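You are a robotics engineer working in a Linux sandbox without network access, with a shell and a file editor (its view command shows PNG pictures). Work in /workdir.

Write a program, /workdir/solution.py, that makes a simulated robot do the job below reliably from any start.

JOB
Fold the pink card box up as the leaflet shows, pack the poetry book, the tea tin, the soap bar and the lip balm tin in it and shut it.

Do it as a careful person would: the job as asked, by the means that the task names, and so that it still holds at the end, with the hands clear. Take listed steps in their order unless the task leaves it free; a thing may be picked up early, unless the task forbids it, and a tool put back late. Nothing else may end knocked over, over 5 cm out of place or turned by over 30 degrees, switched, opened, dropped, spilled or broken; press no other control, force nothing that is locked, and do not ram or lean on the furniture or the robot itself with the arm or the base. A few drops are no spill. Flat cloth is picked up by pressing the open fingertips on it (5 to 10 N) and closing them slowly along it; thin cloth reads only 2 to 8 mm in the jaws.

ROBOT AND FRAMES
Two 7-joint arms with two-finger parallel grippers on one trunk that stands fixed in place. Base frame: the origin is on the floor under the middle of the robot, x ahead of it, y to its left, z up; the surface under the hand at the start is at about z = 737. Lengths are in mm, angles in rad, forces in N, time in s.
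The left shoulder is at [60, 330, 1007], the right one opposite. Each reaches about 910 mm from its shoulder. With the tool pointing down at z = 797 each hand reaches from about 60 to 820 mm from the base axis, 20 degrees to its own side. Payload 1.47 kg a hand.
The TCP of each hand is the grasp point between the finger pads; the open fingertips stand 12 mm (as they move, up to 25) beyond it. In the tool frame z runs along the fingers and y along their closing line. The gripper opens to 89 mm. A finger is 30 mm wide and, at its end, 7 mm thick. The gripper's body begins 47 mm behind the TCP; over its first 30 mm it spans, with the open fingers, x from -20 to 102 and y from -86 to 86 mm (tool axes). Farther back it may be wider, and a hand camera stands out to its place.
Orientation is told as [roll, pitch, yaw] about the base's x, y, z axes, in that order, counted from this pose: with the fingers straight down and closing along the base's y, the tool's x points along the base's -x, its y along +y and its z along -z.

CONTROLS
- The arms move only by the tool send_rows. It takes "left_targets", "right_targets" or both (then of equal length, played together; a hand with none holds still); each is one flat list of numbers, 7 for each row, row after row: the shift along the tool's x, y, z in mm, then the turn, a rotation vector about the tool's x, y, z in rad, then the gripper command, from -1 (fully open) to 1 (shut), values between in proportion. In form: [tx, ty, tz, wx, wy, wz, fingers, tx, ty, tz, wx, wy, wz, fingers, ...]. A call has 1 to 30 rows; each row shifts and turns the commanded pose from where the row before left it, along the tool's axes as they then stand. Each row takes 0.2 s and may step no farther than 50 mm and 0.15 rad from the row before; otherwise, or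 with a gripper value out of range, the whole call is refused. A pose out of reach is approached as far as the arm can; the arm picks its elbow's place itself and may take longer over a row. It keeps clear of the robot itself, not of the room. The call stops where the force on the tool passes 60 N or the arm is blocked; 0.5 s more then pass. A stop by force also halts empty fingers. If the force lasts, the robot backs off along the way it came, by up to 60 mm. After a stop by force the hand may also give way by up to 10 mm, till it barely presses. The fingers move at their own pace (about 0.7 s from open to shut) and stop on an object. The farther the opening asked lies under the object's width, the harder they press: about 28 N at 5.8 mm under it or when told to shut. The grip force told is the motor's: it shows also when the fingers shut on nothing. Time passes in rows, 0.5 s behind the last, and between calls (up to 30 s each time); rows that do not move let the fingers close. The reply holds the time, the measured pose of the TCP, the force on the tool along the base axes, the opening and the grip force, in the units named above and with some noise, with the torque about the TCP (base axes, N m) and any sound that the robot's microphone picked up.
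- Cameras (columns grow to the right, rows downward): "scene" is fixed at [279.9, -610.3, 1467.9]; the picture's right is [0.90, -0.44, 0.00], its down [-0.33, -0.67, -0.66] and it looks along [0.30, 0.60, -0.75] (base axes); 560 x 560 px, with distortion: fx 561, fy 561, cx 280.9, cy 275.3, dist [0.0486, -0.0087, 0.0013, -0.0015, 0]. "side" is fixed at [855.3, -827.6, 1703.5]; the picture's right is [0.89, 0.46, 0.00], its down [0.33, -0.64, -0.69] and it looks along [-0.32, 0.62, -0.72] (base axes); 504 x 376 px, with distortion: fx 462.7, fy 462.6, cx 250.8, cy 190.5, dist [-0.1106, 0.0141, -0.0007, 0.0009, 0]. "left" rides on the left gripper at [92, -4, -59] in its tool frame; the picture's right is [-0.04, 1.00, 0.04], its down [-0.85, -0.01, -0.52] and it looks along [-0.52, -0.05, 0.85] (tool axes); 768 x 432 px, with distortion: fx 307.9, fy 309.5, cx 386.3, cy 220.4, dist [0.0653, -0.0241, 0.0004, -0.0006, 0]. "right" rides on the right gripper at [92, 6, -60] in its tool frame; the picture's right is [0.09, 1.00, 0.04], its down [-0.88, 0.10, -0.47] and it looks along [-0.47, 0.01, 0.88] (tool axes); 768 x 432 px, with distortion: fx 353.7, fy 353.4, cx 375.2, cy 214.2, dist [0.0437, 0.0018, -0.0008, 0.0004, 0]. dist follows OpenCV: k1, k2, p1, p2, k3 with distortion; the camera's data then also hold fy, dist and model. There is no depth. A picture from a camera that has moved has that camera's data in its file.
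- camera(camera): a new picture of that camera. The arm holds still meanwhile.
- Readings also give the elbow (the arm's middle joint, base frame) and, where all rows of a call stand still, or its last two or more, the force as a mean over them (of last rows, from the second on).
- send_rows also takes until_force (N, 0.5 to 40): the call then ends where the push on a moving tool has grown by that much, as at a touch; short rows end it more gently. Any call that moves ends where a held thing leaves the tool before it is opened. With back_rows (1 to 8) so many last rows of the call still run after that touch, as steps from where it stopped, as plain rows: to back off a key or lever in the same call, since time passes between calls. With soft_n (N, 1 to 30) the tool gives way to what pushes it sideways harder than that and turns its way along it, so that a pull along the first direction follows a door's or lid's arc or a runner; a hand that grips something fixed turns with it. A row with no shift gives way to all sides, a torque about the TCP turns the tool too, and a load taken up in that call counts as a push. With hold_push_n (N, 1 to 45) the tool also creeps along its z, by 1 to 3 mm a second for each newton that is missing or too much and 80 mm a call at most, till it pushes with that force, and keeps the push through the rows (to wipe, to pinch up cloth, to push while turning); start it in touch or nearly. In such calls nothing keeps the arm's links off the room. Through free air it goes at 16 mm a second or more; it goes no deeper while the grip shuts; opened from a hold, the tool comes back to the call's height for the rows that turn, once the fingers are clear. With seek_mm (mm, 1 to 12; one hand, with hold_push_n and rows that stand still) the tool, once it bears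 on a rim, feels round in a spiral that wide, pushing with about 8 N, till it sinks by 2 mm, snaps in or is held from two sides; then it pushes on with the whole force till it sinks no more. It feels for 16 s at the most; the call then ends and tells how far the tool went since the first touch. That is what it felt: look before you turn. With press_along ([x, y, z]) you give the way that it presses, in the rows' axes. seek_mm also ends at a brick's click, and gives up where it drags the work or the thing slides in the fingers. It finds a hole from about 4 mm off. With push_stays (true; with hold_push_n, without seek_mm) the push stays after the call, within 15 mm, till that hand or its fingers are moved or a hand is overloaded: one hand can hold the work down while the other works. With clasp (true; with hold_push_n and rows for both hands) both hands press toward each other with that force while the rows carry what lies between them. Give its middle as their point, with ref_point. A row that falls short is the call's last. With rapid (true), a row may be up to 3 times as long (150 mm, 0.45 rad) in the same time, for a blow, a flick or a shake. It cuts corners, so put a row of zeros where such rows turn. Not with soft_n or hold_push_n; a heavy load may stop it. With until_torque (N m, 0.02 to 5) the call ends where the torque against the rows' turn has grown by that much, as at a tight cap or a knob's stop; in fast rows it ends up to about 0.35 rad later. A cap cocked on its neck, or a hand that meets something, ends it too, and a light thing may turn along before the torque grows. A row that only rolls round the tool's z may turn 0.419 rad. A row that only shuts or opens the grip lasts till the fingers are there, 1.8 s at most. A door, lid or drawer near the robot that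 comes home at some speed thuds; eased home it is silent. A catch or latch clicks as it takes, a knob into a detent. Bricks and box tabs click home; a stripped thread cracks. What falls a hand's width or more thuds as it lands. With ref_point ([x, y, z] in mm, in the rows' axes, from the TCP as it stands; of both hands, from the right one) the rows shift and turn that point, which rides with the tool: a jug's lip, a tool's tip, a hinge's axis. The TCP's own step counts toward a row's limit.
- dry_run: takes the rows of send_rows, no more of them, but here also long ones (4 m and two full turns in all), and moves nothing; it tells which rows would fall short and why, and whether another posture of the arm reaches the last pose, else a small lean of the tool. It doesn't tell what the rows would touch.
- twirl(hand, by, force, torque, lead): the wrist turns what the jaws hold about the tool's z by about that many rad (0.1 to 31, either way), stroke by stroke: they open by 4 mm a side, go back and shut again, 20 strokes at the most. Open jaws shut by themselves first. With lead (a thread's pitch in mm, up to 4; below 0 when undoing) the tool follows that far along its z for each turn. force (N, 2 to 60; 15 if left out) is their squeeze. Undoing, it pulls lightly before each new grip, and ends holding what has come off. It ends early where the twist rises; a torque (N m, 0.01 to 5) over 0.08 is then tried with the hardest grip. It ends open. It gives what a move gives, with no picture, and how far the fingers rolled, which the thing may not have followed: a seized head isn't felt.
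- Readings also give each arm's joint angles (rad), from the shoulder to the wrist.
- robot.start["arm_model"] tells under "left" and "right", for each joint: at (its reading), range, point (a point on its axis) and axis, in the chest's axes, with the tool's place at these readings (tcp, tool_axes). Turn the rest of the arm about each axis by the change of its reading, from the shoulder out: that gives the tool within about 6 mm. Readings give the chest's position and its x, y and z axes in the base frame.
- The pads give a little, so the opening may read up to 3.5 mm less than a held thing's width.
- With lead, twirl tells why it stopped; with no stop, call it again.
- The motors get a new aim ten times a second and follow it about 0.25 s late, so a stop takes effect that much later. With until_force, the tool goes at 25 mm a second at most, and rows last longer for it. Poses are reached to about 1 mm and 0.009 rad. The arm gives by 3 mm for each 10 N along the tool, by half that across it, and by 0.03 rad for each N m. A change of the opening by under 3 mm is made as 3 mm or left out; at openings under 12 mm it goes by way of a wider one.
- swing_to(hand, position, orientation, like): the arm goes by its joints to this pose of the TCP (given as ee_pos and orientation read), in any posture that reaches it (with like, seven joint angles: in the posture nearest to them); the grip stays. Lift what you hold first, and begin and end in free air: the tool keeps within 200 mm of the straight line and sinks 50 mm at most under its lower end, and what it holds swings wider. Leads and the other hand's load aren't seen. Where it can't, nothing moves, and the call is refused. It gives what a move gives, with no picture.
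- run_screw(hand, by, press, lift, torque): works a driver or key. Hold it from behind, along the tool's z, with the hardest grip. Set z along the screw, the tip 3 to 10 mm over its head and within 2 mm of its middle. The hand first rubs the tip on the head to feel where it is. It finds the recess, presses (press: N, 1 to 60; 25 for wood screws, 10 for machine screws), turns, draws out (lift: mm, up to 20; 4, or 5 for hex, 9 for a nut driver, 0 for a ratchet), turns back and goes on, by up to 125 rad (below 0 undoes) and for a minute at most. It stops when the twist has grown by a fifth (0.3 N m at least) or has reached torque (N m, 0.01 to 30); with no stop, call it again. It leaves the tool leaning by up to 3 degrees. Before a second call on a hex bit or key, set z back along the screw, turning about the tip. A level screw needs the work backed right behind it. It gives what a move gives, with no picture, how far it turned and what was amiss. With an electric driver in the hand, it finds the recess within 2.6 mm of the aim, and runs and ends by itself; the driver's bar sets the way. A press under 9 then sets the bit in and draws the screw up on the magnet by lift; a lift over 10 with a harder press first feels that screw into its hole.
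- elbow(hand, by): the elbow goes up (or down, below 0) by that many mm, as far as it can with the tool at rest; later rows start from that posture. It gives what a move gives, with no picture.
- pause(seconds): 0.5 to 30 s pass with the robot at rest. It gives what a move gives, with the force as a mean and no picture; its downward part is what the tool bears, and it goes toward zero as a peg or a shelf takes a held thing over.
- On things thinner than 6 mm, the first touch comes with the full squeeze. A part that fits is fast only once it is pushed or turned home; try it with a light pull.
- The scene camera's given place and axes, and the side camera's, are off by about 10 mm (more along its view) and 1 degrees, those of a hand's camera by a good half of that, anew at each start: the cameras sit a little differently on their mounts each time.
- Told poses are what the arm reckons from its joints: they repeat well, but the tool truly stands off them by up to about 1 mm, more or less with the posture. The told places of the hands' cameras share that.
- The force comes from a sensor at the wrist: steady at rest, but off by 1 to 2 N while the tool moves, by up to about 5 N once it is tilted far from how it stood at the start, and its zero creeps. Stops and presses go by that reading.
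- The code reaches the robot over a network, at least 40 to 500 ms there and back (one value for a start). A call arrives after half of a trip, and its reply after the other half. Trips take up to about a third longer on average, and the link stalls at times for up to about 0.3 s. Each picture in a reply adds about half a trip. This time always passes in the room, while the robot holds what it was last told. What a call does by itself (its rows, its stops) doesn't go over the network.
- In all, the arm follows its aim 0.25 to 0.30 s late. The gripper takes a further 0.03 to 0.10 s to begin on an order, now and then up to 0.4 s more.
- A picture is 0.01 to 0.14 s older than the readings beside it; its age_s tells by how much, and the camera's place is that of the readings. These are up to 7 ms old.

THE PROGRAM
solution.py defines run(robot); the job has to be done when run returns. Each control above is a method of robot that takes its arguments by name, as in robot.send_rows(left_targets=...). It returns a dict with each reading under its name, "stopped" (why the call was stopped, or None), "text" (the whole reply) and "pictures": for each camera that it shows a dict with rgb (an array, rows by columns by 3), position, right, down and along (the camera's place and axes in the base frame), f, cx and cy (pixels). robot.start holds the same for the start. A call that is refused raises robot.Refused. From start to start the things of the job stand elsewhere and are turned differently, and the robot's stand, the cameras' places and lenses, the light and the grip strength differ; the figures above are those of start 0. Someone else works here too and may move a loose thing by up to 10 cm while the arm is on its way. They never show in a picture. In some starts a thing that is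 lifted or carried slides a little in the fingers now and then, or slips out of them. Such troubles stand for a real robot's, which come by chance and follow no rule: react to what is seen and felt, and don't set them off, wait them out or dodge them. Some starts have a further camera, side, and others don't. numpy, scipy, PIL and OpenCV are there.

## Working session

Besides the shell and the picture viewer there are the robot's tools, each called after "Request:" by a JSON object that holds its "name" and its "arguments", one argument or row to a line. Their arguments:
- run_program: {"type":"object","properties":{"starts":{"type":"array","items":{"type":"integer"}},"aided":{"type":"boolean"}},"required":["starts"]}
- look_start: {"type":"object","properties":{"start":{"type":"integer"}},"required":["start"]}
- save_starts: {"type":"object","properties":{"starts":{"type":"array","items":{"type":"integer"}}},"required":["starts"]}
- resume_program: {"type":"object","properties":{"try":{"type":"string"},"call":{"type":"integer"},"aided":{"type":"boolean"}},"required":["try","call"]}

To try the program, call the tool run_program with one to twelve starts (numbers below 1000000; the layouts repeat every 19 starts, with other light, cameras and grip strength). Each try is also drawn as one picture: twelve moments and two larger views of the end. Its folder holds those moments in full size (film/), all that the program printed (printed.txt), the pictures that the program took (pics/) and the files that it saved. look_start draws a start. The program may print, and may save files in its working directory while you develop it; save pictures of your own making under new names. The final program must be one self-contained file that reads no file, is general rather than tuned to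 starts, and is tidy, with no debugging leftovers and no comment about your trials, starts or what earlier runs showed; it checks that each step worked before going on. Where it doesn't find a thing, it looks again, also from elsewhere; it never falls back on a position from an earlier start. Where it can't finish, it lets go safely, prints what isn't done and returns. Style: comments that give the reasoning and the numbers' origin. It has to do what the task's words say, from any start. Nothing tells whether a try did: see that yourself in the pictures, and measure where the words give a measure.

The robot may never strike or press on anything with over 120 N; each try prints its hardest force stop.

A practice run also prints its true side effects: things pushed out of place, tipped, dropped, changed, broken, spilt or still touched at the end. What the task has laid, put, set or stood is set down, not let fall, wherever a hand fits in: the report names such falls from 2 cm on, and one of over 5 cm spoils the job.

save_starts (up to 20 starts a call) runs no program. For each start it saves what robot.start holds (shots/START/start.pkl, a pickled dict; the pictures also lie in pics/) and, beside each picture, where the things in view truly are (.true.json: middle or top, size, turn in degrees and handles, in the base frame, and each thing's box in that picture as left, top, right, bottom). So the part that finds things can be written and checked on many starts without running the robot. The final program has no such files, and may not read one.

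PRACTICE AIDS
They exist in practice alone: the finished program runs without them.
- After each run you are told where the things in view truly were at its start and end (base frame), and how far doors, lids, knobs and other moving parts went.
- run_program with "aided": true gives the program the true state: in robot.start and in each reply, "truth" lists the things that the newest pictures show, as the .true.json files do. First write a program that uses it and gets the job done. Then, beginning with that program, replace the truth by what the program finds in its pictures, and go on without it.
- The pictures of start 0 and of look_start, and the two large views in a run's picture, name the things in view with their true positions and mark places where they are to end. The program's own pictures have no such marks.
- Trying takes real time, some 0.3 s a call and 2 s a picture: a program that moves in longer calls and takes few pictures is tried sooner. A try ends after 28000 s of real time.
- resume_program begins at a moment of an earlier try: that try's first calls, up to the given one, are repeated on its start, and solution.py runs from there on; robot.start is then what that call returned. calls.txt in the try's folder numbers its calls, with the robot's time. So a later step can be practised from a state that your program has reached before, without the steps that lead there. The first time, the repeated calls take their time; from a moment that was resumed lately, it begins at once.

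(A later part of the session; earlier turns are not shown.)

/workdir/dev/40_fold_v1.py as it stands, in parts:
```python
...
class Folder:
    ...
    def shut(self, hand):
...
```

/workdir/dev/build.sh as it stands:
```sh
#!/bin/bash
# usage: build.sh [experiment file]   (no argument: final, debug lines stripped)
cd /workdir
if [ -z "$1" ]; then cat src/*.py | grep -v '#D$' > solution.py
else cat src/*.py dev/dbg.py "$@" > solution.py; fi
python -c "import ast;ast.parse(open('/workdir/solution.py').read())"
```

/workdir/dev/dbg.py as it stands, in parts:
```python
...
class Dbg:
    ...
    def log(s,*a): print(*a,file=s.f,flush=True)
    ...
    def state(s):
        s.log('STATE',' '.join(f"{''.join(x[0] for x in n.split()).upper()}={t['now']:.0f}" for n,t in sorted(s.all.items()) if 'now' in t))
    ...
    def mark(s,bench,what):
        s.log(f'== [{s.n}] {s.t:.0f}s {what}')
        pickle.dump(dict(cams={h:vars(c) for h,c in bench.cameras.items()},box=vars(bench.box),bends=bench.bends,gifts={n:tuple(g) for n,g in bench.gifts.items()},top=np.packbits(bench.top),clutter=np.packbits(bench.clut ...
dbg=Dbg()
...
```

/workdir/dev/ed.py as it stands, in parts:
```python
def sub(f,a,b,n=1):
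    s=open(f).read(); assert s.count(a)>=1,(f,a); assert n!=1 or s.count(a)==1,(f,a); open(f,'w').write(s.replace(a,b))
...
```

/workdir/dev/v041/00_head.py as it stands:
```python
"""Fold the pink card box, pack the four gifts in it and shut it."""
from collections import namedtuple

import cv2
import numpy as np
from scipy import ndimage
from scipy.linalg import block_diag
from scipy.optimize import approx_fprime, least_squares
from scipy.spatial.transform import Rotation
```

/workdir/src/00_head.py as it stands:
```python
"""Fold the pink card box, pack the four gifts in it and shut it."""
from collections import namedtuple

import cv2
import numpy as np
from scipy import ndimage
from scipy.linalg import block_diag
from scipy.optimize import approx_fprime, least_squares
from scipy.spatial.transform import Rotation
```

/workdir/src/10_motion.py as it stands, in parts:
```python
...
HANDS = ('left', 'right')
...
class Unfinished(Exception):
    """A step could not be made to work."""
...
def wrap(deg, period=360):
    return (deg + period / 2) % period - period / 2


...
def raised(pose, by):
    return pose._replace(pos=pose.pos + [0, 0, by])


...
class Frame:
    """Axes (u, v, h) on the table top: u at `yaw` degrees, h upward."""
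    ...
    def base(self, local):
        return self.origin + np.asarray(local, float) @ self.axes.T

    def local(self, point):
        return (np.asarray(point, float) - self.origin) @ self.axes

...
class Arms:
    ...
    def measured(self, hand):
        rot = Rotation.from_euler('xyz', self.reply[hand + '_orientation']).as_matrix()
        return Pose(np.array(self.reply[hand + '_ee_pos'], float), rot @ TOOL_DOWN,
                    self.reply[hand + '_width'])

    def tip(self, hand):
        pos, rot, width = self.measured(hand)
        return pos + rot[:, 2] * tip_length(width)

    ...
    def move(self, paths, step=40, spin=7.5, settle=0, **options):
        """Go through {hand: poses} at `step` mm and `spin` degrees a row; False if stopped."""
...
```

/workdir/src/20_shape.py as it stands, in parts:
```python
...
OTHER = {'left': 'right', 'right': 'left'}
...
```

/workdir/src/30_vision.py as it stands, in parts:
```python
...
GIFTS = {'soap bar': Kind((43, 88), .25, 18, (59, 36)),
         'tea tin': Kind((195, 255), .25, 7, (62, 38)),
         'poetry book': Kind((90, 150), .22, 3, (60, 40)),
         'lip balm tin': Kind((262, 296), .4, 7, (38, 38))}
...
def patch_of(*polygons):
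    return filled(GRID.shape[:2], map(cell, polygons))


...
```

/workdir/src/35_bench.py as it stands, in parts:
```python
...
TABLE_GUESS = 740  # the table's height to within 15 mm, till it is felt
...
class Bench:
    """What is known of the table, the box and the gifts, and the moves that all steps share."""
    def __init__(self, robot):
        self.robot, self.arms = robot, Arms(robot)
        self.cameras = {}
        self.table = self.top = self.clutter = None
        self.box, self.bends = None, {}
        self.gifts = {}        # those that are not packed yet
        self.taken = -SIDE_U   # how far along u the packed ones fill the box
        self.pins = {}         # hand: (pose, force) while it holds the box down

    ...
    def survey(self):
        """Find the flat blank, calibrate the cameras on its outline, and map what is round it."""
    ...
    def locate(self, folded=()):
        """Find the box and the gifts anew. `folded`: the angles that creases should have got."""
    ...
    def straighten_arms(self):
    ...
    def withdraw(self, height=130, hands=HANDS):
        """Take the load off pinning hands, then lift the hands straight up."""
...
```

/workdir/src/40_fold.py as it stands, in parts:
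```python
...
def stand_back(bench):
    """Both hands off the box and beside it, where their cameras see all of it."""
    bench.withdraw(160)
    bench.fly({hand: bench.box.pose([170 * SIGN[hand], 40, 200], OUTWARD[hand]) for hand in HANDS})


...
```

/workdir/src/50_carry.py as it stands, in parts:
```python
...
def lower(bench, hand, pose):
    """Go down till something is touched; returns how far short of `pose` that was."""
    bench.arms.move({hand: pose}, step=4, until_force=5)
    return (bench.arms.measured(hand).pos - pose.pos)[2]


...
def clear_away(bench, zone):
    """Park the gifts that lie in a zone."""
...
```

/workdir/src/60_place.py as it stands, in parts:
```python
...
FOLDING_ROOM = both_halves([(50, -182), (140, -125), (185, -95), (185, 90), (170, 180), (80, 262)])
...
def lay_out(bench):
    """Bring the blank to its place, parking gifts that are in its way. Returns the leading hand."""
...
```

```bash
cd /workdir && cat src/40_fold.py
```

```text
# ----------------------------------------------------------------------------
# Folding: one hand pins the blank to the table, the other one bends a panel
# ----------------------------------------------------------------------------

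def pad_poses(bench, crease, out, heading):
    """Poses for a finger's pad that faces a crease from the direction `out`."""
    def pose(reach, h, lean=8):
        tip = [*(crease + reach * unit(out)), h]
        return bench.box.pose(tip, heading, lean * unit(out), PAD_OPENING, unit(out))
    return pose


def prise(bench, hand, pad, out, length, stiff):
    """Bend up a panel that lies flat, so that a finger gets under it afterwards.

    No finger fits under flat card. So the pad's lower edge pushes on the card's
    edge, toward the crease, and takes it up by friction. `stiff` is the force
    that bends the panel; with a friction of about 0.8, 7 N more is ample.
    Bent by 50 degrees, the panel stays up by about 20.
    """
    arms = bench.arms
    way, up = np.array([*unit(out), 0]), np.array([0, 0, 1])
    arc = np.linspace(5, 50, 6)
    radial = np.outer(cosd(arc), way) + np.outer(sind(arc), up)
    rising = np.outer(-sind(arc), way) + np.outer(cosd(arc), up)
    for push, down in (stiff + 7, 5), (stiff + 10, 7), (stiff + 13, 9):
        bench.fly({hand: pad(length + 7, 12)})
        unloaded = arms.force(hand)
        bench.work(hand, [pad(length + 7, 0), pad(length, 0), pad(length, 0)],
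                   [down * up, down * up + 2 * way, down * up + push * way], step=3, settle=1)
        dbg.show(bench, 'in', hand)  #D
        # The pad now tells where the edge is, better than the camera did.
        outward, felt = bench.box.axes @ way, arms.measured(hand)
        off = (felt.pos - pad(length, 0).pos) @ outward + (felt.width - PAD_OPENING) / 2
        dbg.log('   off', round(off, 1))  #D
        bench.box = shifted(bench.box, np.clip(off, -4, 4) * outward)
        bench.work(hand, [pad(length * cosd(a), 1 + length * sind(a)) for a in arc],
                   push * radial - stiff * np.minimum(arc / 16, 1)[:, None] * rising, step=4, settle=1)
        dbg.show(bench, 'lifted', hand)  #D
        held = np.linalg.norm(arms.force(hand) - unloaded) > .7 * stiff
        bench.work(hand, pad(length + 4, length * sind(arc[-1])), step=8)
        if held:
            return
    raise Unfinished('a panel does not come up from the table')


def fold_panel(bench, hand, pad, out, length, stiff, angle):
    """Push a raised panel over to `angle` and keep it there till the crease has set."""
    def at(a):
        # The pad bears on the panel's edge with 9 mm to spare, later on its face.
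        lean = np.interp(a, [15, 50, 90, 140], [8, 14, 14, 0])
        edge = length * unit(a) + CARD / 2 * np.array([sind(a), 1 - cosd(a)])
        reach, h = edge - 9 * unit(max(a, 90 - lean))
        return pad(reach, max(h, 3), lean)

    arc = np.linspace(15, angle, 12)
    loads = [stiff * np.array([*(sind(a) * unit(out)), max(-cosd(a), 0)]) for a in arc]
    bench.fly({hand: pad(length + 4, .7 * length)})
    bench.work(hand, pad(length + 4, 3), step=5)
    bench.work(hand, [at(a) for a in arc], loads, step=6)
    bench.arms.wait(6)
    dbg.show(bench, 'over', hand)  #D
    bench.work(hand, [at(a) for a in np.linspace(angle, angle / 2, 4)] + [pad(.8 * length, 70)], step=12)
    bench.withdraw(hands=[hand])


def fold_side(bench, hand):
    """Card springs back by 40 % of its bend, so a side goes far over to stay upright."""
    k, out = SIGN[hand], OUTWARD[hand]
    pad = pad_poses(bench, (k * SIDE_U, 0), out, 90)
    bench.pin(OTHER[hand], (-55 * k, 0), 90, (-12 * k, 0), lambda: pad(WALL + 7, 160))
    if bench.bends.get(hand + ' side', 0) < 15:
        prise(bench, hand, pad, out, WALL, 2.7)
    fold_panel(bench, hand, pad, out, WALL, 2.7, 158)


def fold_ears(bench, hand):
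    """Sweep both ears of a side inward with the shut fingers, and as far over.

    The fingers push low down, where they do not lever the side outward again.
    """
    k = SIGN[hand]

    def at(end, a, h=7):
        # The fingers, 30 by 26 mm, just touch the ear 10 mm from its tip.
        clear = 15 * abs(cosd(a)) + 13 * abs(sind(a)) + CARD / 2
        u, v = (46 if end < 0 else 40.5) * unit(90 + a) + clear * unit(a)
        return bench.box.pose([k * (SIDE_U + u), end * (EAR_V + v), h], OUTWARD[hand], (-3 * k, 0))

    bench.pin(OTHER[hand], (-42 * k, 12), 90, (-18 * k, 15), lambda: at(-1, -58, 160))
    for end, name in (-1, ' front ear'), (1, ' back ear'):
        if bench.bends.get(hand + name, 0) < 70:
            # Folding the side over has bent its ears outward by up to 45 degrees.
            bench.fly({hand: at(end, -58, 70)})
            bench.work(hand, at(end, -58, 14), step=20)
            bench.work(hand, [at(end, a) for a in np.linspace(-55, 158, 15)], step=8)
            bench.arms.wait(3)
            dbg.show(bench, 'ear', hand)  #D
            bench.work(hand, [at(end, a) for a in (135, 110, 90, 72)] + [at(end, 72, 70)], step=14)
    bench.fly({hand: bench.box.pose([120 * k, 0, 160], OUTWARD[hand])})


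def fold_front_wall(bench, hand):
    """Raise the front wall, with the inner wall still standing on top of it."""
    k = SIGN[hand]
    pad = pad_poses(bench, (18 * k, -WALL_V), 270, OUTWARD[hand])
    bench.pin(OTHER[hand], (-42 * k, 12), 90, (-18 * k, 15), lambda: pad(100, 160))
    bench.fly({hand: pad(100, 80)})
    # Friction first kinks the strip at its double crease, 47 mm from the edge;
    # the push is nearly in line with the pin, so the blank does not turn.
    if bench.bends.get('front wall', 0) < 10 and bench.bends.get('wall top', 0) < 10:
        prise(bench, hand, pad_poses(bench, (-20 * k, -99), 270, OUTWARD[hand]), 270, 47, 4.5)
    bench.work(hand, [pad(100, 25), pad(100, 10)], step=12)
    bench.work(hand, pad(100, 3), step=4)
    bench.work(hand, [pad(*p) for p in ((84, 3), (80, 13), (76, 25), (69, 38), (58, 52))], step=5)
    bench.work(hand, [pad(*p, 10) for p in ((38, 65), (15, 74), (-8, 76), (-19, 75))], step=8)
    bench.arms.wait(2)
    dbg.show(bench, 'step4', hand)  #D
    bench.work(hand, [pad(10, 74, 10), pad(40, 66, 15), pad(60, 66, 15), pad(60, 100, 15)], step=15)
    bench.fly({hand: bench.box.pose([120 * k, -40, 160], OUTWARD[hand])})


def roll_inner_wall(bench, hand):
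    """Roll the inner wall over the ears and keep it down by pinning the floor before it."""
    k = SIGN[hand]

    def at(wall, bend, press=5, beyond=0):
        """The fingers on the inner wall, `bend` degrees on from a front wall at `wall`."""
        slope = wall + bend - 90
        lean = np.interp(slope, [-40, 0, 110, 170], [-30, -15, -15, 5])
        along, normal = unit(90 - slope), unit(180 - slope)
        corners = np.array([(7, 0), (-7, 0), (-13, 7), (13, 7)]) @ turn([0, 0, lean])[:2, :2]
        point = (np.array([-WALL_V, CARD / 2]) + WALL * unit(180 - wall)
                 + 7 * unit(180 - wall - min(.7 * bend, 90))
                 + (np.interp(slope, [0, 45, 90, 180], [24, 31, 33, 36]) + beyond) * along
                 + (CARD / 2 + max(-corners @ normal)) * normal)
        give = press * normal * ([1.3, .5] if press > 0 else 1)
        return bench.box.pose([22 * k, *(point - give)], OUTWARD[hand], (0, lean))

    bench.pin(OTHER[hand], (-42 * k, 12), 90, (-18 * k, 15),
              lambda: bench.box.pose([120 * k, -40, 160], OUTWARD[hand]))
    bench.fly({hand: raised(at(50, 22, -20, 45), 25)})
    bench.work(hand, [at(50, 22, -20, 45), at(50, 22, -20)])
    bench.work(hand, [at(*p) for p in ((50, 22, 0), (62, 26, 1), (76, 32, 2), (84, 40, 3), (85, 50))], step=6)
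    bench.work(hand, [at(*p) for p in ((85, 65), (85, 80), (85, 95), (86, 110), (87, 125),
                                       (88, 140), (89, 155), (90, 166))], step=3)
    dbg.show(bench, 'rolled', hand)  #D
    bench.press(hand, (22 * k, -23), OUTWARD[hand], (8 * k, 0), 20)
    latch_inner_wall(bench, OTHER[hand])
    stand_back(bench)


def latch_inner_wall(bench, hand):
    """Pinch the double wall flat, which runs the tabs into their slots, and press them home."""
    k = SIGN[hand]

    def at(width, h, outside=-57, rock=0):
        tip = [60 * k, outside + max(width, 10) / 2, h]
        return bench.box.pose(tip, OUTWARD[hand], (14 * k, -rock), width)

    def flat():
        return bench.arms.measured(hand).width < 4 * CARD  # wall, ear and inner wall, and some air

    bench.withdraw(90, [hand])
    bench.fly({hand: at(50, 75, -66)})
    bench.work(hand, at(50, 15, -66), step=12)
    bench.work(hand, [at(50, 9, -66)] + [at(width, 9) for width in (36, 28, 22, 16, 10, 0)],
               step=3, settle=3)
    dbg.show(bench, 'pinch', hand)  #D
    for rock in 6, 9, 12, 12:
        if not flat():  # the tabs have wedged on the floor: rocking the hand lifts them
            bench.work(hand, [at(0, 10, rock=rock), at(0, 9)], spin=2, settle=2)
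            dbg.show(bench, 'ROCKED', hand)  #D
    latched = flat()
    bench.work(hand, at(26, 9, -64), settle=3)
    bench.work(hand, at(26, 62, -64), step=14)
    if not latched:
        raise Unfinished('the inner wall does not lie against the front wall')
    bench.work(hand, at(0, 62, -56), settle=3)
    bench.press(hand, (60 * k, -50), OUTWARD[hand], (14 * k, 0), 28, WALL + CARD)


def stand_back(bench):
    """Both hands off the box and beside it, where their cameras see all of it."""
    bench.withdraw(160)
    bench.fly({hand: bench.box.pose([170 * SIGN[hand], 40, 200], OUTWARD[hand]) for hand in HANDS})


def side_grip(bench, hand, tilt, width, off=0):
    """The pose for gripping a side wall with the tray tipped up about its back crease."""
    front, up = np.array([38, 22.5]) + off * unit(48)
    v, h = front * unit(180 - tilt) + up * unit(90 - tilt)
    return bench.box.pose([SIGN[hand] * SIDE_U, WALL_V + v, CARD / 2 + h], 90,
                          (0, min(tilt, 88) - 42), width)


def grip_side(bench, hand, tilt):
    bench.fly({hand: side_grip(bench, hand, tilt, 34, 80)})
    bench.work(hand, side_grip(bench, hand, tilt, 34), step=14)
    bench.work(hand, side_grip(bench, hand, tilt, 0), settle=3)
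    dbg.show(bench, 'grip', hand)  #D
    if not 1 < bench.arms.measured(hand).width < 2 * CARD:
        raise Unfinished('the side wall is not between the fingers')


def release_side(bench, hand, tilt):
    bench.work(hand, side_grip(bench, hand, tilt, 30), settle=3)
    bench.work(hand, side_grip(bench, hand, tilt, 30, 85), step=20)


def fold_back_wall(bench, hand):
    """Fold the back crease by tipping the tray up while the lid stays on the table.

    The crease springs back to about 45 degrees, where the box rests on its lid.
    That leaves the lid's wings and flap flat, to be folded like the sides.
    """
    k = SIGN[hand]
    bench.pin(OTHER[hand], (-50 * k, WING_V), 90, (-12 * k, 9),
              lambda: bench.box.pose([150 * k, 40, 160]))
    grip_side(bench, hand, 0)
    arc = [*range(10, 90, 10), 87, 92]
    bench.work(hand, [side_grip(bench, hand, a, 0) for a in arc],
               [[0, *7 * unit(210 - a)] for a in arc], step=5, spin=3, settle=1)
    dbg.show(bench, 'up', hand)  #D
    bench.arms.wait(6)
    bench.work(hand, [side_grip(bench, hand, a, 0) for a in (80, 65, 50)], step=5, spin=4)
    release_side(bench, hand, 50)
    bench.fly({hand: bench.box.pose([160 * k, 60, 160], 90 - 45 * k)})


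def fold_wing(bench, hand):
    k, out = SIGN[hand], OUTWARD[hand]
    pad = pad_poses(bench, (k * WING_U, WING_V), out, 90)
    bench.pin(OTHER[hand], (-42 * k, 145), 90 + 25 * k, (-18 * k, 0), lambda: pad(WING + 7, 160))
    if bench.bends.get(hand + ' wing', 0) < 15:
        prise(bench, hand, pad, out, WING, 3)
    fold_panel(bench, hand, pad, out, WING, 3.5, 155)


def fold_flap(bench, hand):
    """The flap is bent just past square: its springing against the front wall keeps the lid shut."""
    k = SIGN[hand]
    middle, aside = (pad_poses(bench, (u * k, FLAP_V), 90, OUTWARD[hand]) for u in (10, 55))
    bench.pin(OTHER[hand], (-42 * k, 145), 90 + 25 * k, (-18 * k, 0), lambda: aside(0, 160))
    bench.fly({hand: middle(FLAP + 7, 70)})
    if bench.bends.get('flap', 0) < 15:
        prise(bench, hand, middle, 90, FLAP, 5.5)
    fold_panel(bench, hand, aside, 90, FLAP, 4.5, 104)


def tip_tray_down(bench, hand):
    """Tip the box from its lid back onto its floor."""
    k, tilt = SIGN[hand], bench.bends['tray']
    bench.withdraw()
    bench.fly({OTHER[hand]: bench.box.pose([-220 * k, 40, 200], OUTWARD[OTHER[hand]])})
    grip_side(bench, hand, tilt)
    bench.work(hand, [side_grip(bench, hand, a, 0) for a in np.linspace(tilt, 0, 4)],
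               step=5, spin=4, settle=1)
    release_side(bench, hand, 0)
    stand_back(bench)


def shut_lid(bench, hand):
    """One hand brings the lid over, while the other holds the tray and then tucks the flap in."""
    k, front, box = SIGN[hand], OTHER[hand], bench.box
    hinge = np.array([WALL_V, WALL + CARD / 2])

    def behind(wall, below, off=0):
        """The fingers' front edge on the lid's top corner, `below` their tips."""
        v, h = (FLAP_V - WALL_V) * unit(wall) + [WALL_V + 17 + off, CARD / 2] - below * unit(80)
        return box.pose([30 * k, v, h], 90, (0, 10))

    def on_lid(slope, reach, lean):
        """The tips' front edge on the lid, `reach` from its hinge, with the back wall upright."""
        v, h = hinge + reach * unit(180 - slope) + CARD / 2 * unit(90 - slope) + 15 * unit(-lean)
        return box.pose([30 * k, v, h], 90, (0, lean))

    def in_front(v, h, lean=8):
        return box.pose([-20 * k, v, h], 270, (0, -lean))

    def on_flap(slope, bend, off=0):
        """The tips' rear edge on the flap. It slides up the flap, so friction bears the lid."""
        way = 180 - slope + bend
        return in_front(*(hinge + LID * unit(180 - slope) + (CARD / 2 + off) * unit(way - 90)
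                          + np.interp(bend, [55, 105], [28, 22]) * unit(way) - 15 * unit(8)))

    wall = bench.bends['back wall']
    bench.withdraw(200)
    bench.fly({hand: box.pose([100 * k, -30, 200]), front: box.pose([-150 * k, -60, 150], 270)})
    bench.fly({hand: behind(wall, -60, 15), front: in_front(-66, 90, 21)})
    bench.press(front, (-20 * k, -66), 270, (0, -21), 28, WALL + CARD - 9.3)
    bench.work(hand, behind(wall, 35, 15), step=20)
    bench.work(hand, [behind(*p) for p in ((wall, 35), (60, 30), (80, 26), (98, 24))], step=10)
    dbg.show(bench, 'up', *HANDS)  #D
    way = (75, 72, 12), (66, 52, 16), (57, 34, 20), (48, 22, 25), (36, 22, 25)
    bench.work(hand, [on_lid(*p) for p in way],
               [[0, *130 / reach * unit(115 - slope)] for slope, reach, _ in way], step=5, settle=1)
    # Pressed flat on the lid over its hinge, the fingertips both pin the box and set the lid's slope.
    bench.work(hand, on_lid(33, 22, 33), [0, 1, 20], step=4, settle=1)
    dbg.show(bench, 'pinned', hand)  #D
    touch, _ = bench.pins.pop(front)
    bench.pins[hand] = on_lid(33, 22, 33), 20
    bench.work(front, [touch, in_front(-72, 50, 21)], step=6)
    bench.work(front, in_front(-105, 70, 15), step=20)
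    bench.pins[hand] = on_lid(25, 22, 25), 20
    bench.work(front, [in_front(-105, 105), on_flap(25, 52, 18)], step=15, settle=1)
    for slope, bend in (25, 58), (25, 74), (25, 90), (24, 109), (21, 109), (18, 107), (15, 105):
        bench.pins[hand] = on_lid(slope, 22, slope), 20
        load = np.interp(bend, [55, 105], [0, 6]) * unit(90 - slope + bend)
        bench.work(front, on_flap(slope, bend), [0, *load], step=4, settle=1)
        if slope in (25, 24, 15): dbg.show(bench, f'{slope}', *HANDS)  #D
    bench.pins[hand] = on_lid(10, 22, 10), 25
    bench.work(front, on_flap(15, 105, 15), step=6)
    dbg.show(bench, 'off', *HANDS)  #D
    bench.work(front, [in_front(-72, 85), box.pose([-75 * k, -36, 85], 270, (-15 * k, -8))], step=20)
    bench.press(front, (-75 * k, -36), 270, (-15 * k, -8), 12, WALL + CARD)
    bench.arms.wait(10)
    stand_back(bench)
```

```bash
cd /workdir && cat src/50_carry.py src/60_place.py; cat dev/dbg.py dev/sum.py
```

```text
# ----------------------------------------------------------------------------
# Carrying the gifts
# ----------------------------------------------------------------------------

GRIP_H = 4     # the fingertips over a gift's underside
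CARRY_H = 58   # a gift's underside on its way: 12 mm over the box's walls
FINGER = 16    # a finger's thickness as far up as the walls reach
ROW_END = 92   # along u; beyond it, the lid's wings come down

Grip = namedtuple('Grip', 'hand heading lean')  # heading: of the camera, in the base frame


def span(gift, heading):
    """The gift's size between the jaws."""
    return gift.size[int(abs(wrap(heading - gift.yaw, 180)) < 45)]


def grip_pose(bench, gift, grip):
    """A leaning hand, which reaches farther, leans away from its camera and not across the jaws."""
    return bench.table.pose([*gift.middle, GRIP_H + 12 * sind(grip.lean)], grip.heading,
                            -grip.lean * unit(grip.heading), span(gift, grip.heading))


def view_pose(pose):
    """From here the camera looks nearly straight down on what the hand would take at `pose`."""
    return Pose(pose.pos - pose.rot @ [35, 0, 120], pose.rot, OPEN)


def in_box(bench, gift):
    u, v, _ = bench.box.local([*gift.middle, 0])
    return 'inner wall' in bench.bends and abs(u) < SIDE_U and abs(v) < WALL_V


def fits_for_packing(name, gift, grip):
    """There is room for fingers before and behind the row of gifts, and round the first one."""
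    lengthwise = span(gift, grip.heading) == gift.size[0]
    return not grip.lean and (name == 'lip balm tin' or lengthwise != (name == 'soap bar'))


def choose_grip(bench, name, packing):
    gift, box = bench.gifts[name], bench.box
    folded = footprint(box, bench.bends) & bool(bench.bends)
    tray, free = (patch_of(box.base([(u, -45, 0), (104, -45, 0), (104, 55, 0), (u, 55, 0)]))
                  for u in (-SIDE_U, bench.taken))
    occupied = bench.gift_map(but=name) | bench.clutter | folded & ~free
    lid = folded & ~grown(tray, 15 / CELL)

    def cost(grip):
        pose = grip_pose(bench, gift, grip)
        aside = (pose.width / 2 + 12) * unit(grip.heading + 90)
        fingers = patch_of(*(rectangle(gift.middle + k * aside, grip.heading, (32, 20))
                             for k in (1, -1)))
        return (bench.strain(grip.hand, raised(pose, CARRY_H)) + 10 * grip.lean
                + 3000 * (occupied[fingers].mean() + lid[under_camera(pose)].mean())
                + 500 * (packing and not fits_for_packing(name, gift, grip)))

    return min((Grip(hand, gift.yaw + a, lean) for hand in HANDS for lean in (0, 20, 35)
                for a in range(0, 360, 15 if name == 'lip balm tin' else 90)), key=cost)


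def lower(bench, hand, pose):
    """Go down till something is touched; returns how far short of `pose` that was."""
    bench.arms.move({hand: pose}, step=4, until_force=5)
    return (bench.arms.measured(hand).pos - pose.pos)[2]


def holds(bench, hand, width):
    return abs(bench.arms.measured(hand).width - width) < 8


def look_at(bench, name, hand, pose, floor=0):
    """See closely a gift that should lie where the hand would take it at `pose`."""
    bench.fly({hand: view_pose(pose)})
    views = bench.look(hand)
    seen = find_gift(views, name, bench.table.origin[2] + floor, bench.gifts[name])
    dbg.gift(bench, views, name, seen)  #D
    return seen


def pick_up(bench, name, packing):
    """Look closely and take a gift. Returns the grip, or None if it has to be tried anew."""
    grip = choose_grip(bench, name, packing)
    hand, known = grip.hand, bench.gifts[name]
    dbg.log('pick', name, grip.hand, round(grip.heading), grip.lean, known.middle)  #D
    bench.straighten_arms()
    bench.step_aside(OTHER[hand])
    pose = grip_pose(bench, known, grip)
    bench.fly({hand: raised(view_pose(pose), 40)})
    seen = look_at(bench, name, hand, pose)
    bench.gifts[name] = gift = seen or bench.seek(name)
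    twist = 0 if name == 'lip balm tin' else wrap(gift.yaw - known.yaw, 180)
    if not seen or np.linalg.norm(gift.middle - known.middle) > 12 or abs(twist) > 12:
        return None
    grip = grip._replace(heading=grip.heading + twist)
    pose = grip_pose(bench, gift, grip)
    opened = pose._replace(width=pose.width + (8 if in_box(bench, gift) else 16))
    bench.fly({hand: raised(opened, 50)})
    if lower(bench, hand, opened) < 4:
        bench.arms.move({hand: pose._replace(width=0)}, settle=4)
        dbg.show(bench, f'gripped {pose.width:.1f}', hand)  #D
        if holds(bench, hand, pose.width):
            bench.arms.move({hand: raised(pose._replace(width=0), CARRY_H)}, step=10)
            if holds(bench, hand, pose.width):
                return grip
    bench.arms.move({hand: bench.arms.aim[hand]._replace(width=opened.width)}, settle=3)
    return None


def carry(bench, grip, place):
    """Bring the gift in hand over its place, round the open lid. False if it slips out."""
    hand, arms, box = grip.hand, bench.arms, bench.box
    above = raised(grip_pose(bench, place, grip), CARRY_H)
    way = [above._replace(width=0)]
    u, v, h = box.local(arms.aim[hand].pos)
    if v > WALL_V and in_box(bench, place):
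        corners = box.base([(np.sign(u) * max(abs(u), 200), w, h) for w in (v, -20)])
        way = [arms.aim[hand]._replace(pos=corner) for corner in corners] + way
    for pose in way:
        if holds(bench, hand, above.width):
            bench.fly({hand: pose}, step=25)
    return holds(bench, hand, above.width)


def set_down(bench, name, grip, place, floor):
    """Set the gift in hand down at the height `floor`. False if it is lost or meets something."""
    hand, arms = grip.hand, bench.arms
    pose = grip_pose(bench, place, grip)
    if not carry(bench, grip, place):
        dbg.show(bench, 'LOST', hand)  #D
        return False
    short = lower(bench, hand, raised(pose._replace(width=0), floor - 5)) - 5
    dbg.show(bench, f'lowered {short:.1f}', hand)  #D
    # A gift that has slid in the fingers touches a little early, one on another gift 16 mm early.
    arrived = short < 12 and holds(bench, hand, pose.width)
    if arrived:
        arms.move({hand: arms.aim[hand]._replace(width=arms.measured(hand).width + 8)}, settle=3)
    bench.gifts[name] = place
    arms.move({hand: raised(pose, CARRY_H)._replace(width=arms.aim[hand].width)}, step=10)
    return arrived


def park(bench, name, grip, keep_clear):
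    """Set the gift in hand down on the nearest free spot that is in easy reach."""
    def room(mask):
        return CELL * ndimage.distance_transform_edt(~mask)

    gift = bench.gifts[name]
    while holds(bench, grip.hand, span(gift, grip.heading)):
        # Half a gift's length is 33 mm, and a finger beside it needs 25 mm more.
        slack = np.min([room(bench.clutter | bench.gift_map(but=name)) - 62,
                        room(~bench.top) - 45, room(keep_clear) - 42,
                        685 - np.linalg.norm(GRID - SHOULDER[grip.hand][:2], axis=-1)], axis=0)
        best = np.argmin(np.linalg.norm(GRID - gift.middle, axis=-1) - 100 * np.minimum(slack, 0))
        if slack.flat[best] < -20:
            raise Unfinished(f'there is no room to set the {name} down')
        place = gift._replace(middle=GRID.reshape(-1, 2)[best].astype(float))
        dbg.log('park', name, place.middle, slack.flat[best])  #D
        if set_down(bench, name, grip, place, 0):
            return
        keep_clear = keep_clear | patch_of(rectangle(*place))


def clear_away(bench, zone):
    """Park the gifts that lie in a zone."""
    for _ in range(12):
        inside = bench.gifts_in(zone)
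        if not inside:
            return
        grip = pick_up(bench, inside[0], packing=False)
        if grip:
            park(bench, inside[0], grip, zone)
    raise Unfinished('a gift is still in the way')


def slot(bench, name):
    """A gift's place in the row, which begins a finger's room from the box's left side."""
    length, width = size = bench.gifts[name].size
    spare = ROW_END - bench.taken - sum(gift.size[1] for gift in bench.gifts.values())
    gap = np.clip(spare / len(bench.gifts), 2.5, 6)
    u = max(bench.taken + gap, -SIDE_U + FINGER + 5) + width / 2
    v = max(-WALL_V + 3 * CARD + FINGER + 3 + length / 2, 2)  # a finger fits behind the front wall
    return Gift(bench.box.base([u, v, 0])[:2], bench.box.yaw + 90, size)


def put_in(bench, name, grip):
    """Lay the gift in hand in the box, and see that it lies there clear of the lid's wings."""
    if carry(bench, grip, slot(bench, name)):
        held = bench.gifts[name]
        bench.locate()
        bench.gifts[name] = held
    place = slot(bench, name)
    if not set_down(bench, name, grip, place, CARD):
        return False
    seen = look_at(bench, name, grip.hand, grip_pose(bench, place, grip), CARD)
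    bench.gifts[name] = gift = seen or place
    u = bench.box.local([*gift.middle, 0])[0]
    if not in_box(bench, gift) or abs(u) + gift.size[1] / 2 > ROW_END + 5:
        return False
    bench.taken = u + bench.gifts.pop(name).size[1] / 2
    return True


def pack(bench, name):
    """A gift that can't be taken the right way round where it lies is first parked elsewhere."""
    for _ in range(8):
        grip = pick_up(bench, name, packing=True)
        if grip and fits_for_packing(name, bench.gifts[name], grip):
            heading = 270 if name == 'soap bar' else OUTWARD[OTHER[grip.hand]]
            grip = grip._replace(heading=bench.box.yaw + heading)
            if put_in(bench, name, grip):
                return
        if grip:
            park(bench, name, grip, grown(footprint(bench.box, bench.bends), 30 / CELL))
    raise Unfinished(f'the {name} does not get into the box')


# ----------------------------------------------------------------------------
# Laying the blank where both hands can work on it
# ----------------------------------------------------------------------------

def both_halves(half):
    return np.array([(u, v, 0) for u, v in half] + [(-u, v, 0) for u, v in half[::-1]], float)


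# The blank, the room round it that the fingers need while they fold it, and the part
# of it that is pressed on and so has to lie on the table.
BLANK = both_halves([(102, -149), (150, -90), (150, 80), (137, 175), (86, 231)])
FOLDING_ROOM = both_halves([(50, -182), (140, -125), (185, -95), (185, 90), (170, 180), (80, 262)])
BORNE = both_halves([(SIDE_U + 8, -WALL_V - 8), (SIDE_U + 8, FLAP_V)])
# Where the shut fingers stand in the outline's notches with 1 mm to spare, and the way
# out (degrees): between front ear and inner wall, and between back ear and wing.
FRONT_NOTCH, BACK_NOTCH = (120, -115, -45), (137.5, 109, 25)

Hold = namedtuple('Hold', 'notch side heading')


def choose_place(bench):
    """The place with the most reach to spare that has the floor on the table and room round it.

    Returns it with the hand that leads: the one that works at the lid's far end.
    """
    def cost(choice):
        box, lead = choice
        k = SIGN[lead]
        spare = min(spare_reach(lead, box.pose([10 * k, 221, 30], 90, (0, 8))),  # at the flap
                    spare_reach(OTHER[lead], box.pose([-50 * k, WING_V, 30], 90, (-12 * k, 9))))
        room = patch_of(box.base(FOLDING_ROOM))
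        return (np.count_nonzero(patch_of(box.base(BORNE)) & ~bench.top)
                + np.count_nonzero(room & bench.clutter)
                + 30 * np.mean(~bench.top[room]) + 6 * len(bench.gifts_in(room))
                + np.linalg.norm(box.origin - bench.box.origin) / 40
                + abs(box.origin[0] - 400) / 20 + abs(box.origin[1]) / 20 - min(spare, 45))

    # Off the middle, the box turns to face the robot, which keeps both wrists within their range.
    return min(((Frame(bench.table.base([x, y, 0]), -90 + y / 12), lead) for lead in HANDS
                for x in range(370, 481, 6) for y in range(-160, 161, 10)), key=cost)


def plan_slide(bench, goal):
    """Find where the blank has room to turn on its way to `goal`, with the fingers on the table.

    Returns the blank's frames along the way, and the area that it sweeps.
    """
    start, end = (box.base([0, MIDDLE_V, 0]) for box in (bench.box, goal))
    yaws = bench.box.yaw, bench.box.yaw + wrap(goal.yaw - bench.box.yaw)
    clutter = grown(bench.clutter, 9 / CELL)
    off_table = CELL * ndimage.distance_transform_edt(~grown(bench.top, -12 / CELL))
    plans = []
    for shift in np.mgrid[-20:161:20, -120:121:20, 0:1].reshape(3, -1).T:
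        spot = end + shift
        corners = [*start, yaws[0]], [*spot, yaws[0]], [*spot, yaws[1]], [*end, yaws[1]]
        way = [centred(row[:3], row[3]) for a, b, count in zip(corners, corners[1:], (5, 19, 5))
               for row in np.linspace(a, b, count)]
        swept = grown(patch_of(*(box.base(BLANK) for box in way)), 9 / CELL)
        fingers = cell([box.base(both_halves([BACK_NOTCH[:2]])) for box in way])
        cost = (5 * np.count_nonzero(swept & clutter) + 200 * len(bench.gifts_in(swept))
                + 100 * sample(off_table, fingers).max()
                + np.linalg.norm(shift) + np.linalg.norm(spot - start))
        plans.append((cost, way, swept))
    return min(plans, key=lambda plan: plan[0])[1:]


def notch_pose(box, hold, h, out=0):
    u, v = hold.notch[:2] + out * unit(hold.notch[2])
    return box.pose([hold.side * u, v, h], hold.heading)


def choose_holds(bench, way):
    """A notch for each hand, on opposite sides of the blank, so that it is caged between them."""
    unsafe = ~grown(bench.top, -9 / CELL) | grown(bench.clutter | bench.gift_map(), 30 / CELL)

    def cost(holds):
        poses = {hand: [notch_pose(box, holds[hand], 0) for box in way[::-2] + way[:1]]
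                 for hand in HANDS}
        left, right = (np.array([pose.pos for pose in poses[hand]]) for hand in HANDS)
        return (sum(max(bench.strain(hand, pose) for pose in poses[hand]) for hand in HANDS)
                + 3000 * sample(unsafe, cell([left, right])).max()
                - 5 * min((left - right)[:, 1].min(), 200))  # the arms stay side by side

    pairs = (BACK_NOTCH, BACK_NOTCH), (BACK_NOTCH, FRONT_NOTCH), (FRONT_NOTCH, BACK_NOTCH)
    return min(({'left': Hold(a, side, first), 'right': Hold(b, -side, second)} for a, b in pairs
                for side in (1, -1) for first in (0, 180) for second in (0, 180)), key=cost)


def slide(bench, way):
    """Push the blank along by its edges: on its face, the fingertips would only slip."""
    holds = choose_holds(bench, way)
    dbg.log('holds', holds)  #D

    def poses(box, h, out=0):
        return {hand: notch_pose(box, hold, h, out) for hand, hold in holds.items()}

    bench.withdraw(160)
    bench.fly(poses(way[0], 160, 12))
    bench.locate()
    if lies_at(bench, way[0]):
        way = [bench.box] + way[1:]
        bench.fly(poses(way[0], GIFT_HEIGHT + 8, 12))
        # Aimed 2 mm under the table's top, the fingertips skim it with about 5 N.
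        steps = [poses(way[0], -2, 12)] + [poses(box, -2) for box in way]
        if bench.arms.move({hand: [step[hand] for step in steps[:2]] for hand in HANDS}, step=3):
            dbg.show(bench, 'slide', *HANDS)  #D
            bench.arms.move({hand: [step[hand] for step in steps[2:]] for hand in HANDS}, step=10)
        dbg.show(bench, 'slid', *HANDS)  #D
        bench.box = min(way, key=lambda box: bench.arms.miss('left', poses(box, 0)['left']))
        bench.arms.move(poses(bench.box, 6, 6), step=4)
        bench.withdraw(160)
        bench.locate()


def lies_at(bench, place):
    return (np.linalg.norm(place.local(bench.box.origin)) < 5
            and abs(wrap(place.yaw - bench.box.yaw)) < 2)


def lay_out(bench):
    """Bring the blank to its place, parking gifts that are in its way. Returns the leading hand."""
    goal, lead = choose_place(bench)
    dbg.lead = lead  #D
    dbg.log('goal', goal.origin, round(goal.yaw), lead)  #D
    for _ in range(10):
        way, swept = plan_slide(bench, goal)
        dbg.log('way', [(way[i].origin[:2], round(way[i].yaw)) for i in (0, 5, 23, -1)], np.count_nonzero(swept & bench.clutter))  #D
        clear_away(bench, swept | patch_of(goal.base(FOLDING_ROOM)))
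        bench.straighten_arms()
        if lies_at(bench, goal):
            bench.withdraw(160)
            bench.calibrate()
            return lead
        # The wrists have room to turn by 65 degrees; then the hands take a new hold.
        slide(bench, [box for box in way if abs(wrap(box.yaw - way[0].yaw)) <= 65])
    raise Unfinished('the blank does not slide to where it can be folded')
import pickle
np.set_printoptions(precision=1,suppress=True,linewidth=200)
class Dbg:
    def __init__(s): s.f=open('log.txt','w'); s.n=0; s.T={}; s.all={}; s.t=0
    def log(s,*a): print(*a,file=s.f,flush=True)
    def note(s,r):
        s.T={t['name'].replace('pink card box ',''):t for t in r.get('truth',[])}; s.all.update(s.T); s.t=r.get('time',s.t)
    def wrap(s,robot):
        d=s
        class W:
            start=robot.start; Refused=robot.Refused
            def __getattr__(w,name):
                def f(**k):
                    r=getattr(robot,name)(**k); d.n+=1; d.note(r)
                    if name not in('camera','dry_run'):
                        ex=[l for l in r['text'].split('\n') if not l.startswith(('left_','right_','time','chest','left joints','right joints','stops so far'))]
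                        if ex and 'changed by as much' not in ex[0]: d.log(f'  [{d.n}] TEXT',' | '.join(ex)[:260])
                    return r
                return f
        s.note(robot.start); s.r=W(); return s.r
    def frame(s,z=None):
        t=s.all['pink card box']; a=t['yaw']
        if 'left side' in s.T and 'right side' in s.T:
            a=bearing(np.subtract(s.T['right side']['pivot'],s.T['left side']['pivot']))
        c=np.array(t['centre'][:2]); v=unit(a+90)
        if t['tilt']>10: c=c-v*54.2*(1-cosd(t['tilt']))
        return Frame([*c,z if z else t['foot_top_z'][0]],a)
    def show(s,job,tag,*hs):
        o=f'[{s.n}] {tag}'; b=job.box; A=job.arms
        for h in hs: o+=f" {h[0]} tip{b.local(A.tip(h))} F{A.force(h)@b.axes} w{A.reply[h+'_width']}"
        o+=' '+' '.join(f"{''.join(x[0] for x in n.split()).upper()}={t['now']:.0f}" for n,t in sorted(s.T.items()) if 'now' in t and abs(t['now'])>2.5 and abs(t['now']-getattr(s,'prev',{}).get(n,0))>1.5)
        s.prev={**getattr(s,'prev',{}),**{n:t['now'] for n,t in s.T.items() if 'now' in t and abs(t['now']-getattr(s,'prev',{}).get(n,0))>1.5}}
        if 'pink card box' in s.T:
            t=s.T['pink card box']; o+=f" box{b.local(t['centre'])} {t['yaw']:.0f} {t['tilt']}"
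        s.log(' '.join(o.split()))
    def elbow(s,A,h,aside):
        s.log(f"  [{s.n}] elbow {h} {(A.reply[h+'_elbow']-SHOULDER[h])[:2]@aside:.0f} z{A.reply[h+'_elbow'][2]:.0f} j{np.array(A.reply[h+'_joint angles'])} {s.t:.1f}")
    def state(s):
        s.log('STATE',' '.join(f"{''.join(x[0] for x in n.split()).upper()}={t['now']:.0f}" for n,t in sorted(s.all.items()) if 'now' in t))
    def pic(s,c,name=None):
        r=s.r.camera(camera=c)
        if name:
            pickle.dump(r,open(name+'.pkl','wb')); cv2.imwrite(name+'.png',r['pictures'][c]['rgb'][...,::-1])
        return r
    def keep(s,bench,views,**k):
        s.k=getattr(s,'k',0)+1
        pickle.dump(dict(pics=[v.picture for v in views],cams=[vars(v.camera) for v in views],box=vars(bench.box),bends=bench.bends,truth=dict(s.all),now=list(s.T),**k),open(f'v{s.k:02d}.pkl','wb')); return f'v{s.k:02d}'
    def seen(s,bench,views,share,box=None,bends=None):
        tag='seen' if box is None else 'POOR'; box=box or bench.box; bends=bench.bends if bends is None else bends
        o=f'[{s.n}] {tag} {s.keep(bench,views)} {share:.2f}'
        if 'pink card box' in s.all:
            t=s.frame(box.origin[2]); o+=f' err{t.local(box.origin)[:2]} {wrap(box.yaw-t.yaw):.1f}'
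            for n,a in bends.items():
                k={'flap':'lid flap','left wing':'left lid wing','right wing':'right lid wing'}.get(n,n); tilt=s.all['pink card box']['tilt']
                true=tilt if n=='tray' else s.all.get(k,{'now':999})['now']-(tilt if n=='back wall' else 0)
                if abs(a-true)>5: o+=f' {n}={a:.0f}/{true:.0f}'
        else:
            o+=f' {box.origin[:2]} {box.yaw:.1f} '+' '.join(f"{''.join(x[0] for x in n.split()).upper()}={a:.0f}" for n,a in bends.items() if abs(a-getattr(s,'pb',{}).get(n,0))>4); s.pb=bends
        s.log(' '.join(o.split()))
    def gift(s,bench,views,name,g,h=0):
        if isinstance(g,str): g=find_gift(views,name,bench.table.origin[2]+h)
        o=f'[{s.n}] gift {name} h{h} {s.keep(bench,views,name=name,h=h)} '
        if g: o+=f"{bench.box.local([*g.middle,0])[:2]} {wrap(g.yaw-bench.box.yaw-90,180):.0f} {g.size}"
        if name in s.all: t=s.all[name]; o+=f" true{bench.box.local(t['centre'])} {wrap(t['yaw']-bench.box.yaw,180):.0f} {t['size'][1::-1]} {t['tilt']}"
        s.log(' '.join(o.split()))
    def mark(s,bench,what):
        s.log(f'== [{s.n}] {s.t:.0f}s {what}')
        pickle.dump(dict(cams={h:vars(c) for h,c in bench.cameras.items()},box=vars(bench.box),bends=bench.bends,gifts={n:tuple(g) for n,g in bench.gifts.items()},top=np.packbits(bench.top),clutter=np.packbits(bench.clutter),pins={h:(tuple(p),f) for h,(p,f) in bench.pins.items()},aim={h:tuple(p) for h,p in bench.arms.aim.items()},model=bench.arms.model,what=what,taken=bench.taken,lead=getattr(s,'lead',None)),open(f'm{s.n}.pkl','wb'))
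dbg=Dbg()
dbg.model={'left': {'at': [1.59663, -0.67265, -1.14162, 2.12703, -0.61505, 1.37706, -2.45009], 'range': [[-3.05433, 3.05433], [-2.02458, 2.05949], [-3.05433, 3.05433], [-0.05236, 3.15905], [-3.05433, 3.05433], [-1.65806, 3.10669], [-3.05433, 3.05433]], 'point': [[60.0, 330.0, 0.0], [60.0, 330.0, 0.0], [64.7, 512.5, 229.2], [112.0, 494.2, 242.8], [408.9, 306.8, 238.8], [408.9, 306.8, 238.8], [467.5, 258.4, 141.8]], 'axis': [[0.0, 0.0, -1.0], [0.9997, -0.0257, 0.0], [-0.016, -0.6229, -0.7821], [0.4343, 0.7002, -0.5666], [-0.7564, 0.6251, 0.1928], [0.637, 0.7709, -0.0006], [0.0005, 0.0003, 1.0]], 'slides': [False, False, False, False, False, False, False], 'tcp': [467.4, 258.3, -8.0], 'tool_axes': [[-1.0, -0.001, 0.0005], [-0.001, 1.0, -0.0003], [-0.0005, -0.0003, -1.0]]}, 'right': {'at': [1.76592, -0.62797, -1.33204, 2.06787, -0.63338, 1.30551, -2.46371], 'range': [[-3.05433, 3.05433], [-2.02458, 2.05949], [-3.05433, 3.05433], [-0.05236, 3.15905], [-3.05433, 3.05433], [-1.65806, 3.10669], [-3.05433, 3.05433]], 'point': [[60.0, -330.0, 0.0], [60.0, -330.0, 0.0], [93.4, -498.9, 237.1], [141.5, -479.1, 244.4], [440.3, -297.1, 214.3], [440.3, -297.1, 214.3], [499.3, -249.5, 117.2]], 'axis': [[0.0, 0.0, 1.0], [-0.981, -0.1939, 0.0], [0.1139, -0.5763, 0.8092], [-0.3845, 0.7255, 0.5708], [0.7509, 0.6055, -0.2638], [-0.6278, 0.7784, 0.0], [-0.0013, -0.0011, -1.0]], 'slides': [False, False, False, False, False, False, False], 'tcp': [499.1, -249.6, -32.6], 'tool_axes': [[-1.0, -0.0007, 0.0013], [-0.0007, 1.0, -0.0011], [-0.0013, -0.0011, -1.0]]}}
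"""anomalies of the runs whose folder begins with the given prefixes"""
import sys,glob,re
for pre in sys.argv[1:]:
  for d in sorted(glob.glob(f'/workdir/runs/{pre}*')):
    print('#',d.split('/')[-1],open(d+'/printed.txt').read().strip()[-300:]); step=''; el=0; last=None
    for l in open(d+'/log.txt'):
        l=l.strip()
        if l.startswith('=='): step=l; continue
        if ' elbow ' in l and 'TEXT' not in l: el+=.5; continue
        m=re.search(r'seen v\d+ ([\d.]+)',l); lo=re.search(r'lowered (-?[\d.]+)',l)
        odd=any(k in l for k in('TROUBLE','WRONG','POOR','STOP','LOST','STATE','TWISTED','ROCKED')) or ('TEXT' in l and 'click' not in l and 'grown by' not in l and not l.endswith('row 1')) or (m and float(m[1])<.8) or (lo and abs(float(lo[1]))>2.5) or ('fly miss' in l and max(map(float,re.findall(r'[\d.]+',l)))>4)
        if l.startswith('pick'):
            odd=odd or l.split()[1]==last; last=l.split()[1]
        if odd:
            if step: print(step); step=''
            print('  ',l.replace('; the commanded pose is now the measured one','').replace(' (the readings are from after the stop)','').replace('out of reach, approached as far as the arm can','OOR')[:170])
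    print('   elbows',el)
```

```bash
cd /workdir && cat > src/70_run.py <<'EOF'

# ----------------------------------------------------------------------------
# The job
# ----------------------------------------------------------------------------

def let_go(bench):
    """Open a hand that grips card, set a gift down where it is, and lift the hands clear."""
    arms = bench.arms
    for hand in HANDS:
        width = arms.measured(hand).width
        if hand not in bench.pins and width > arms.aim[hand].width + 1:
            if width > 25 and arms.aim[hand].width == 0:
                lower(bench, hand, raised(arms.aim[hand], -bench.table.local(arms.tip(hand))[2]))
            arms.move({hand: arms.aim[hand]._replace(width=max(width + 8, 30))}, settle=3)
    bench.withdraw(160)


def crease(bench, fold, hand, bends, slack=17):
    """Do a step of the leaflet till the cameras show its creases within `slack` of these angles."""
    for _ in range(3):
        clear_away(bench, patch_of(bench.box.base(FOLDING_ROOM)))
        bench.straighten_arms()
        try:
            fold(bench, hand)
            trouble = None
        except Unfinished as error:
            trouble = error
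            dbg.log('TROUBLE', error)  #D
            let_go(bench)
            stand_back(bench)
        bench.locate(bends)
        wrong = [name for name, angle in bends.items() if abs(bench.bends[name] - angle) > slack]
        if not wrong:
            return
        dbg.log('WRONG', wrong)  #D
    raise trouble or Unfinished(f'the {wrong[0]} does not stay folded')


def steps(lead):
    """The leaflet's steps, with the angles at which the creases come to rest."""
    other = OTHER[lead]
    for hand in lead, other:
        yield (f'fold the {hand} side up', crease, fold_side, hand,
               {hand + ' side': 88, hand + ' front ear': -22, hand + ' back ear': -22})
    for hand in other, lead:
        yield (f'fold the {hand} ears in', crease, fold_ears, hand,
               {hand + ' front ear': 87, hand + ' back ear': 87})
    yield ('fold the front wall up', crease, fold_front_wall, lead,
           {'front wall': 46, 'wall top': 16, 'inner wall': 6})
    yield ('roll the inner wall in', crease, roll_inner_wall, lead,
           {'front wall': 89, 'wall top': 91, 'inner wall': 88})
    yield 'fold the back wall up', crease, fold_back_wall, lead, {'tray': 46}
    for hand in other, lead:
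        yield f'fold the {hand} wing', crease, fold_wing, hand, {hand + ' wing': 90}
    yield 'fold the flap', crease, fold_flap, lead, {'flap': 59}
    yield 'set the box on its floor', crease, tip_tray_down, lead, {'tray': 0, 'back wall': 44}
    for name in GIFTS:
        yield f'pack the {name}', pack, name
    yield 'shut the lid', crease, shut_lid, lead, {'back wall': 88, 'lid': 92, 'flap': 88}, 11


def run(robot):
    robot = dbg.wrap(robot)  #D
    bench = Bench(robot)
    to_do = list(steps('right'))
    try:
        bench.survey()
        to_do = list(steps(lead=lay_out(bench)))
        while to_do:
            _, step, *arguments = to_do[0]
            dbg.mark(bench, _)  #D
            step(bench, *arguments)
            del to_do[0]
        print('The box is folded, packed and shut.')
    except (Unfinished, robot.Refused) as error:
        print(f'Gave up, as {error}. Not done: ' + ', '.join(what for what, *_ in to_do))
        with suppress(Unfinished, robot.Refused):
            let_go(bench)
    dbg.state()  #D
EOF
python - <<'EOF'
exec(open('/workdir/dev/ed.py').read())
sub('/workdir/src/00_head.py','from collections import namedtuple\n','from collections import namedtuple\nfrom contextlib import suppress\n')
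sub(B,"        self.table = self.top = self.clutter = None\n","        self.table = Frame([0, 0, TABLE_GUESS], 0)\n        self.top = self.clutter = None  # maps of the table top and of what stands about\n")
EOF
cat dev/ed.py; cat dev/resume.py | cut -c1-200 | tail -30; dev/build.sh dev/none.py
```

```text
def sub(f,a,b,n=1):
    s=open(f).read(); assert s.count(a)>=1,(f,a); assert n!=1 or s.count(a)==1,(f,a); open(f,'w').write(s.replace(a,b))
def between(f,a,b,new):
    s=open(f).read(); i=s.index(a); j=s.index(b,i) if b else len(s); open(f,'w').write(s[:i]+new+s[j:])
M,S,V,B,F,C,P,R=['src/'+n+'.py' for n in '10_motion 20_shape 30_vision 35_bench 40_fold 50_carry 60_place 70_run'.split()]

def restore(robot):
    import base64,zlib
    m=pickle.loads(zlib.decompress(base64.b64decode("eJztnX+UU+WZxxMyMxlAnB4tiJ7KHXVVVgHZloJuOXsjPwxlCvgLbMUeDMMdEhgmQybDgMAmVgFx02pLqMW61qNb9lh/oXJY107NRXRd0bYiKi1YCT3YLjLglMrKWkr2/kgmue/7vM993hos2vv
    dbg.model=m['model']; dbg.lead=m['lead']; b=Bench(robot)
    for h,c in m['cams'].items(): b.cameras[h]=Camera.__new__(Camera); b.cameras[h].__dict__.update(c)
    b.box=Frame(m['box']['origin'],m['box']['yaw']); b.table=Frame([0,0,b.box.origin[2]],0); b.bends=m['bends']; b.taken=m['taken']
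    b.gifts={n:Gift(*g) for n,g in m['gifts'].items()}
    b.top,b.clutter=(np.unpackbits(m[k])[:GRID[...,0].size].reshape(GRID.shape[:2])>0 for k in('top','clutter'))
    b.pins={h:(Pose(*p),f) for h,(p,f) in m['pins'].items()}; b.arms.aim={h:Pose(*p) for h,p in m['aim'].items()}
    return b,m
def run(robot):
    bench,m=restore(dbg.wrap(robot)); on=False; only=[]
    try:
        for what,step,*a in steps(bench,m['lead']):
            on=on or what==m['what']
            if on and (not only or any(w in what for w in only)):
                dbg.mark(bench,what); step(bench,*a)
    except Unfinished as e: print('Not done:',e)
    dbg.state()
```

```bash
cd /workdir && sed -i "s/steps(bench,m\['lead'\])/steps(m['lead'])/" dev/mkresume.py && grep -c "steps(m" dev/mkresume.py; python -c "
for l in (0,1,2,3,4,5,6,7,8,9,10,11,12,13,14,15,16,17,18): print(l,1045+l,(1045+l)%19,end='; ')"
```

```text
1
0 1045 0; 1 1046 1; 2 1047 2; 3 1048 3; 4 1049 4; 5 1050 5; 6 1051 6; 7 1052 7; 8 1053 8; 9 1054 9; 10 1055 10; 11 1056 11; 12 1057 12; 13 1058 13; 14 1059 14; 15 1060 15; 16 1061 16; 17 1062 17; 18 1063 18; 
```

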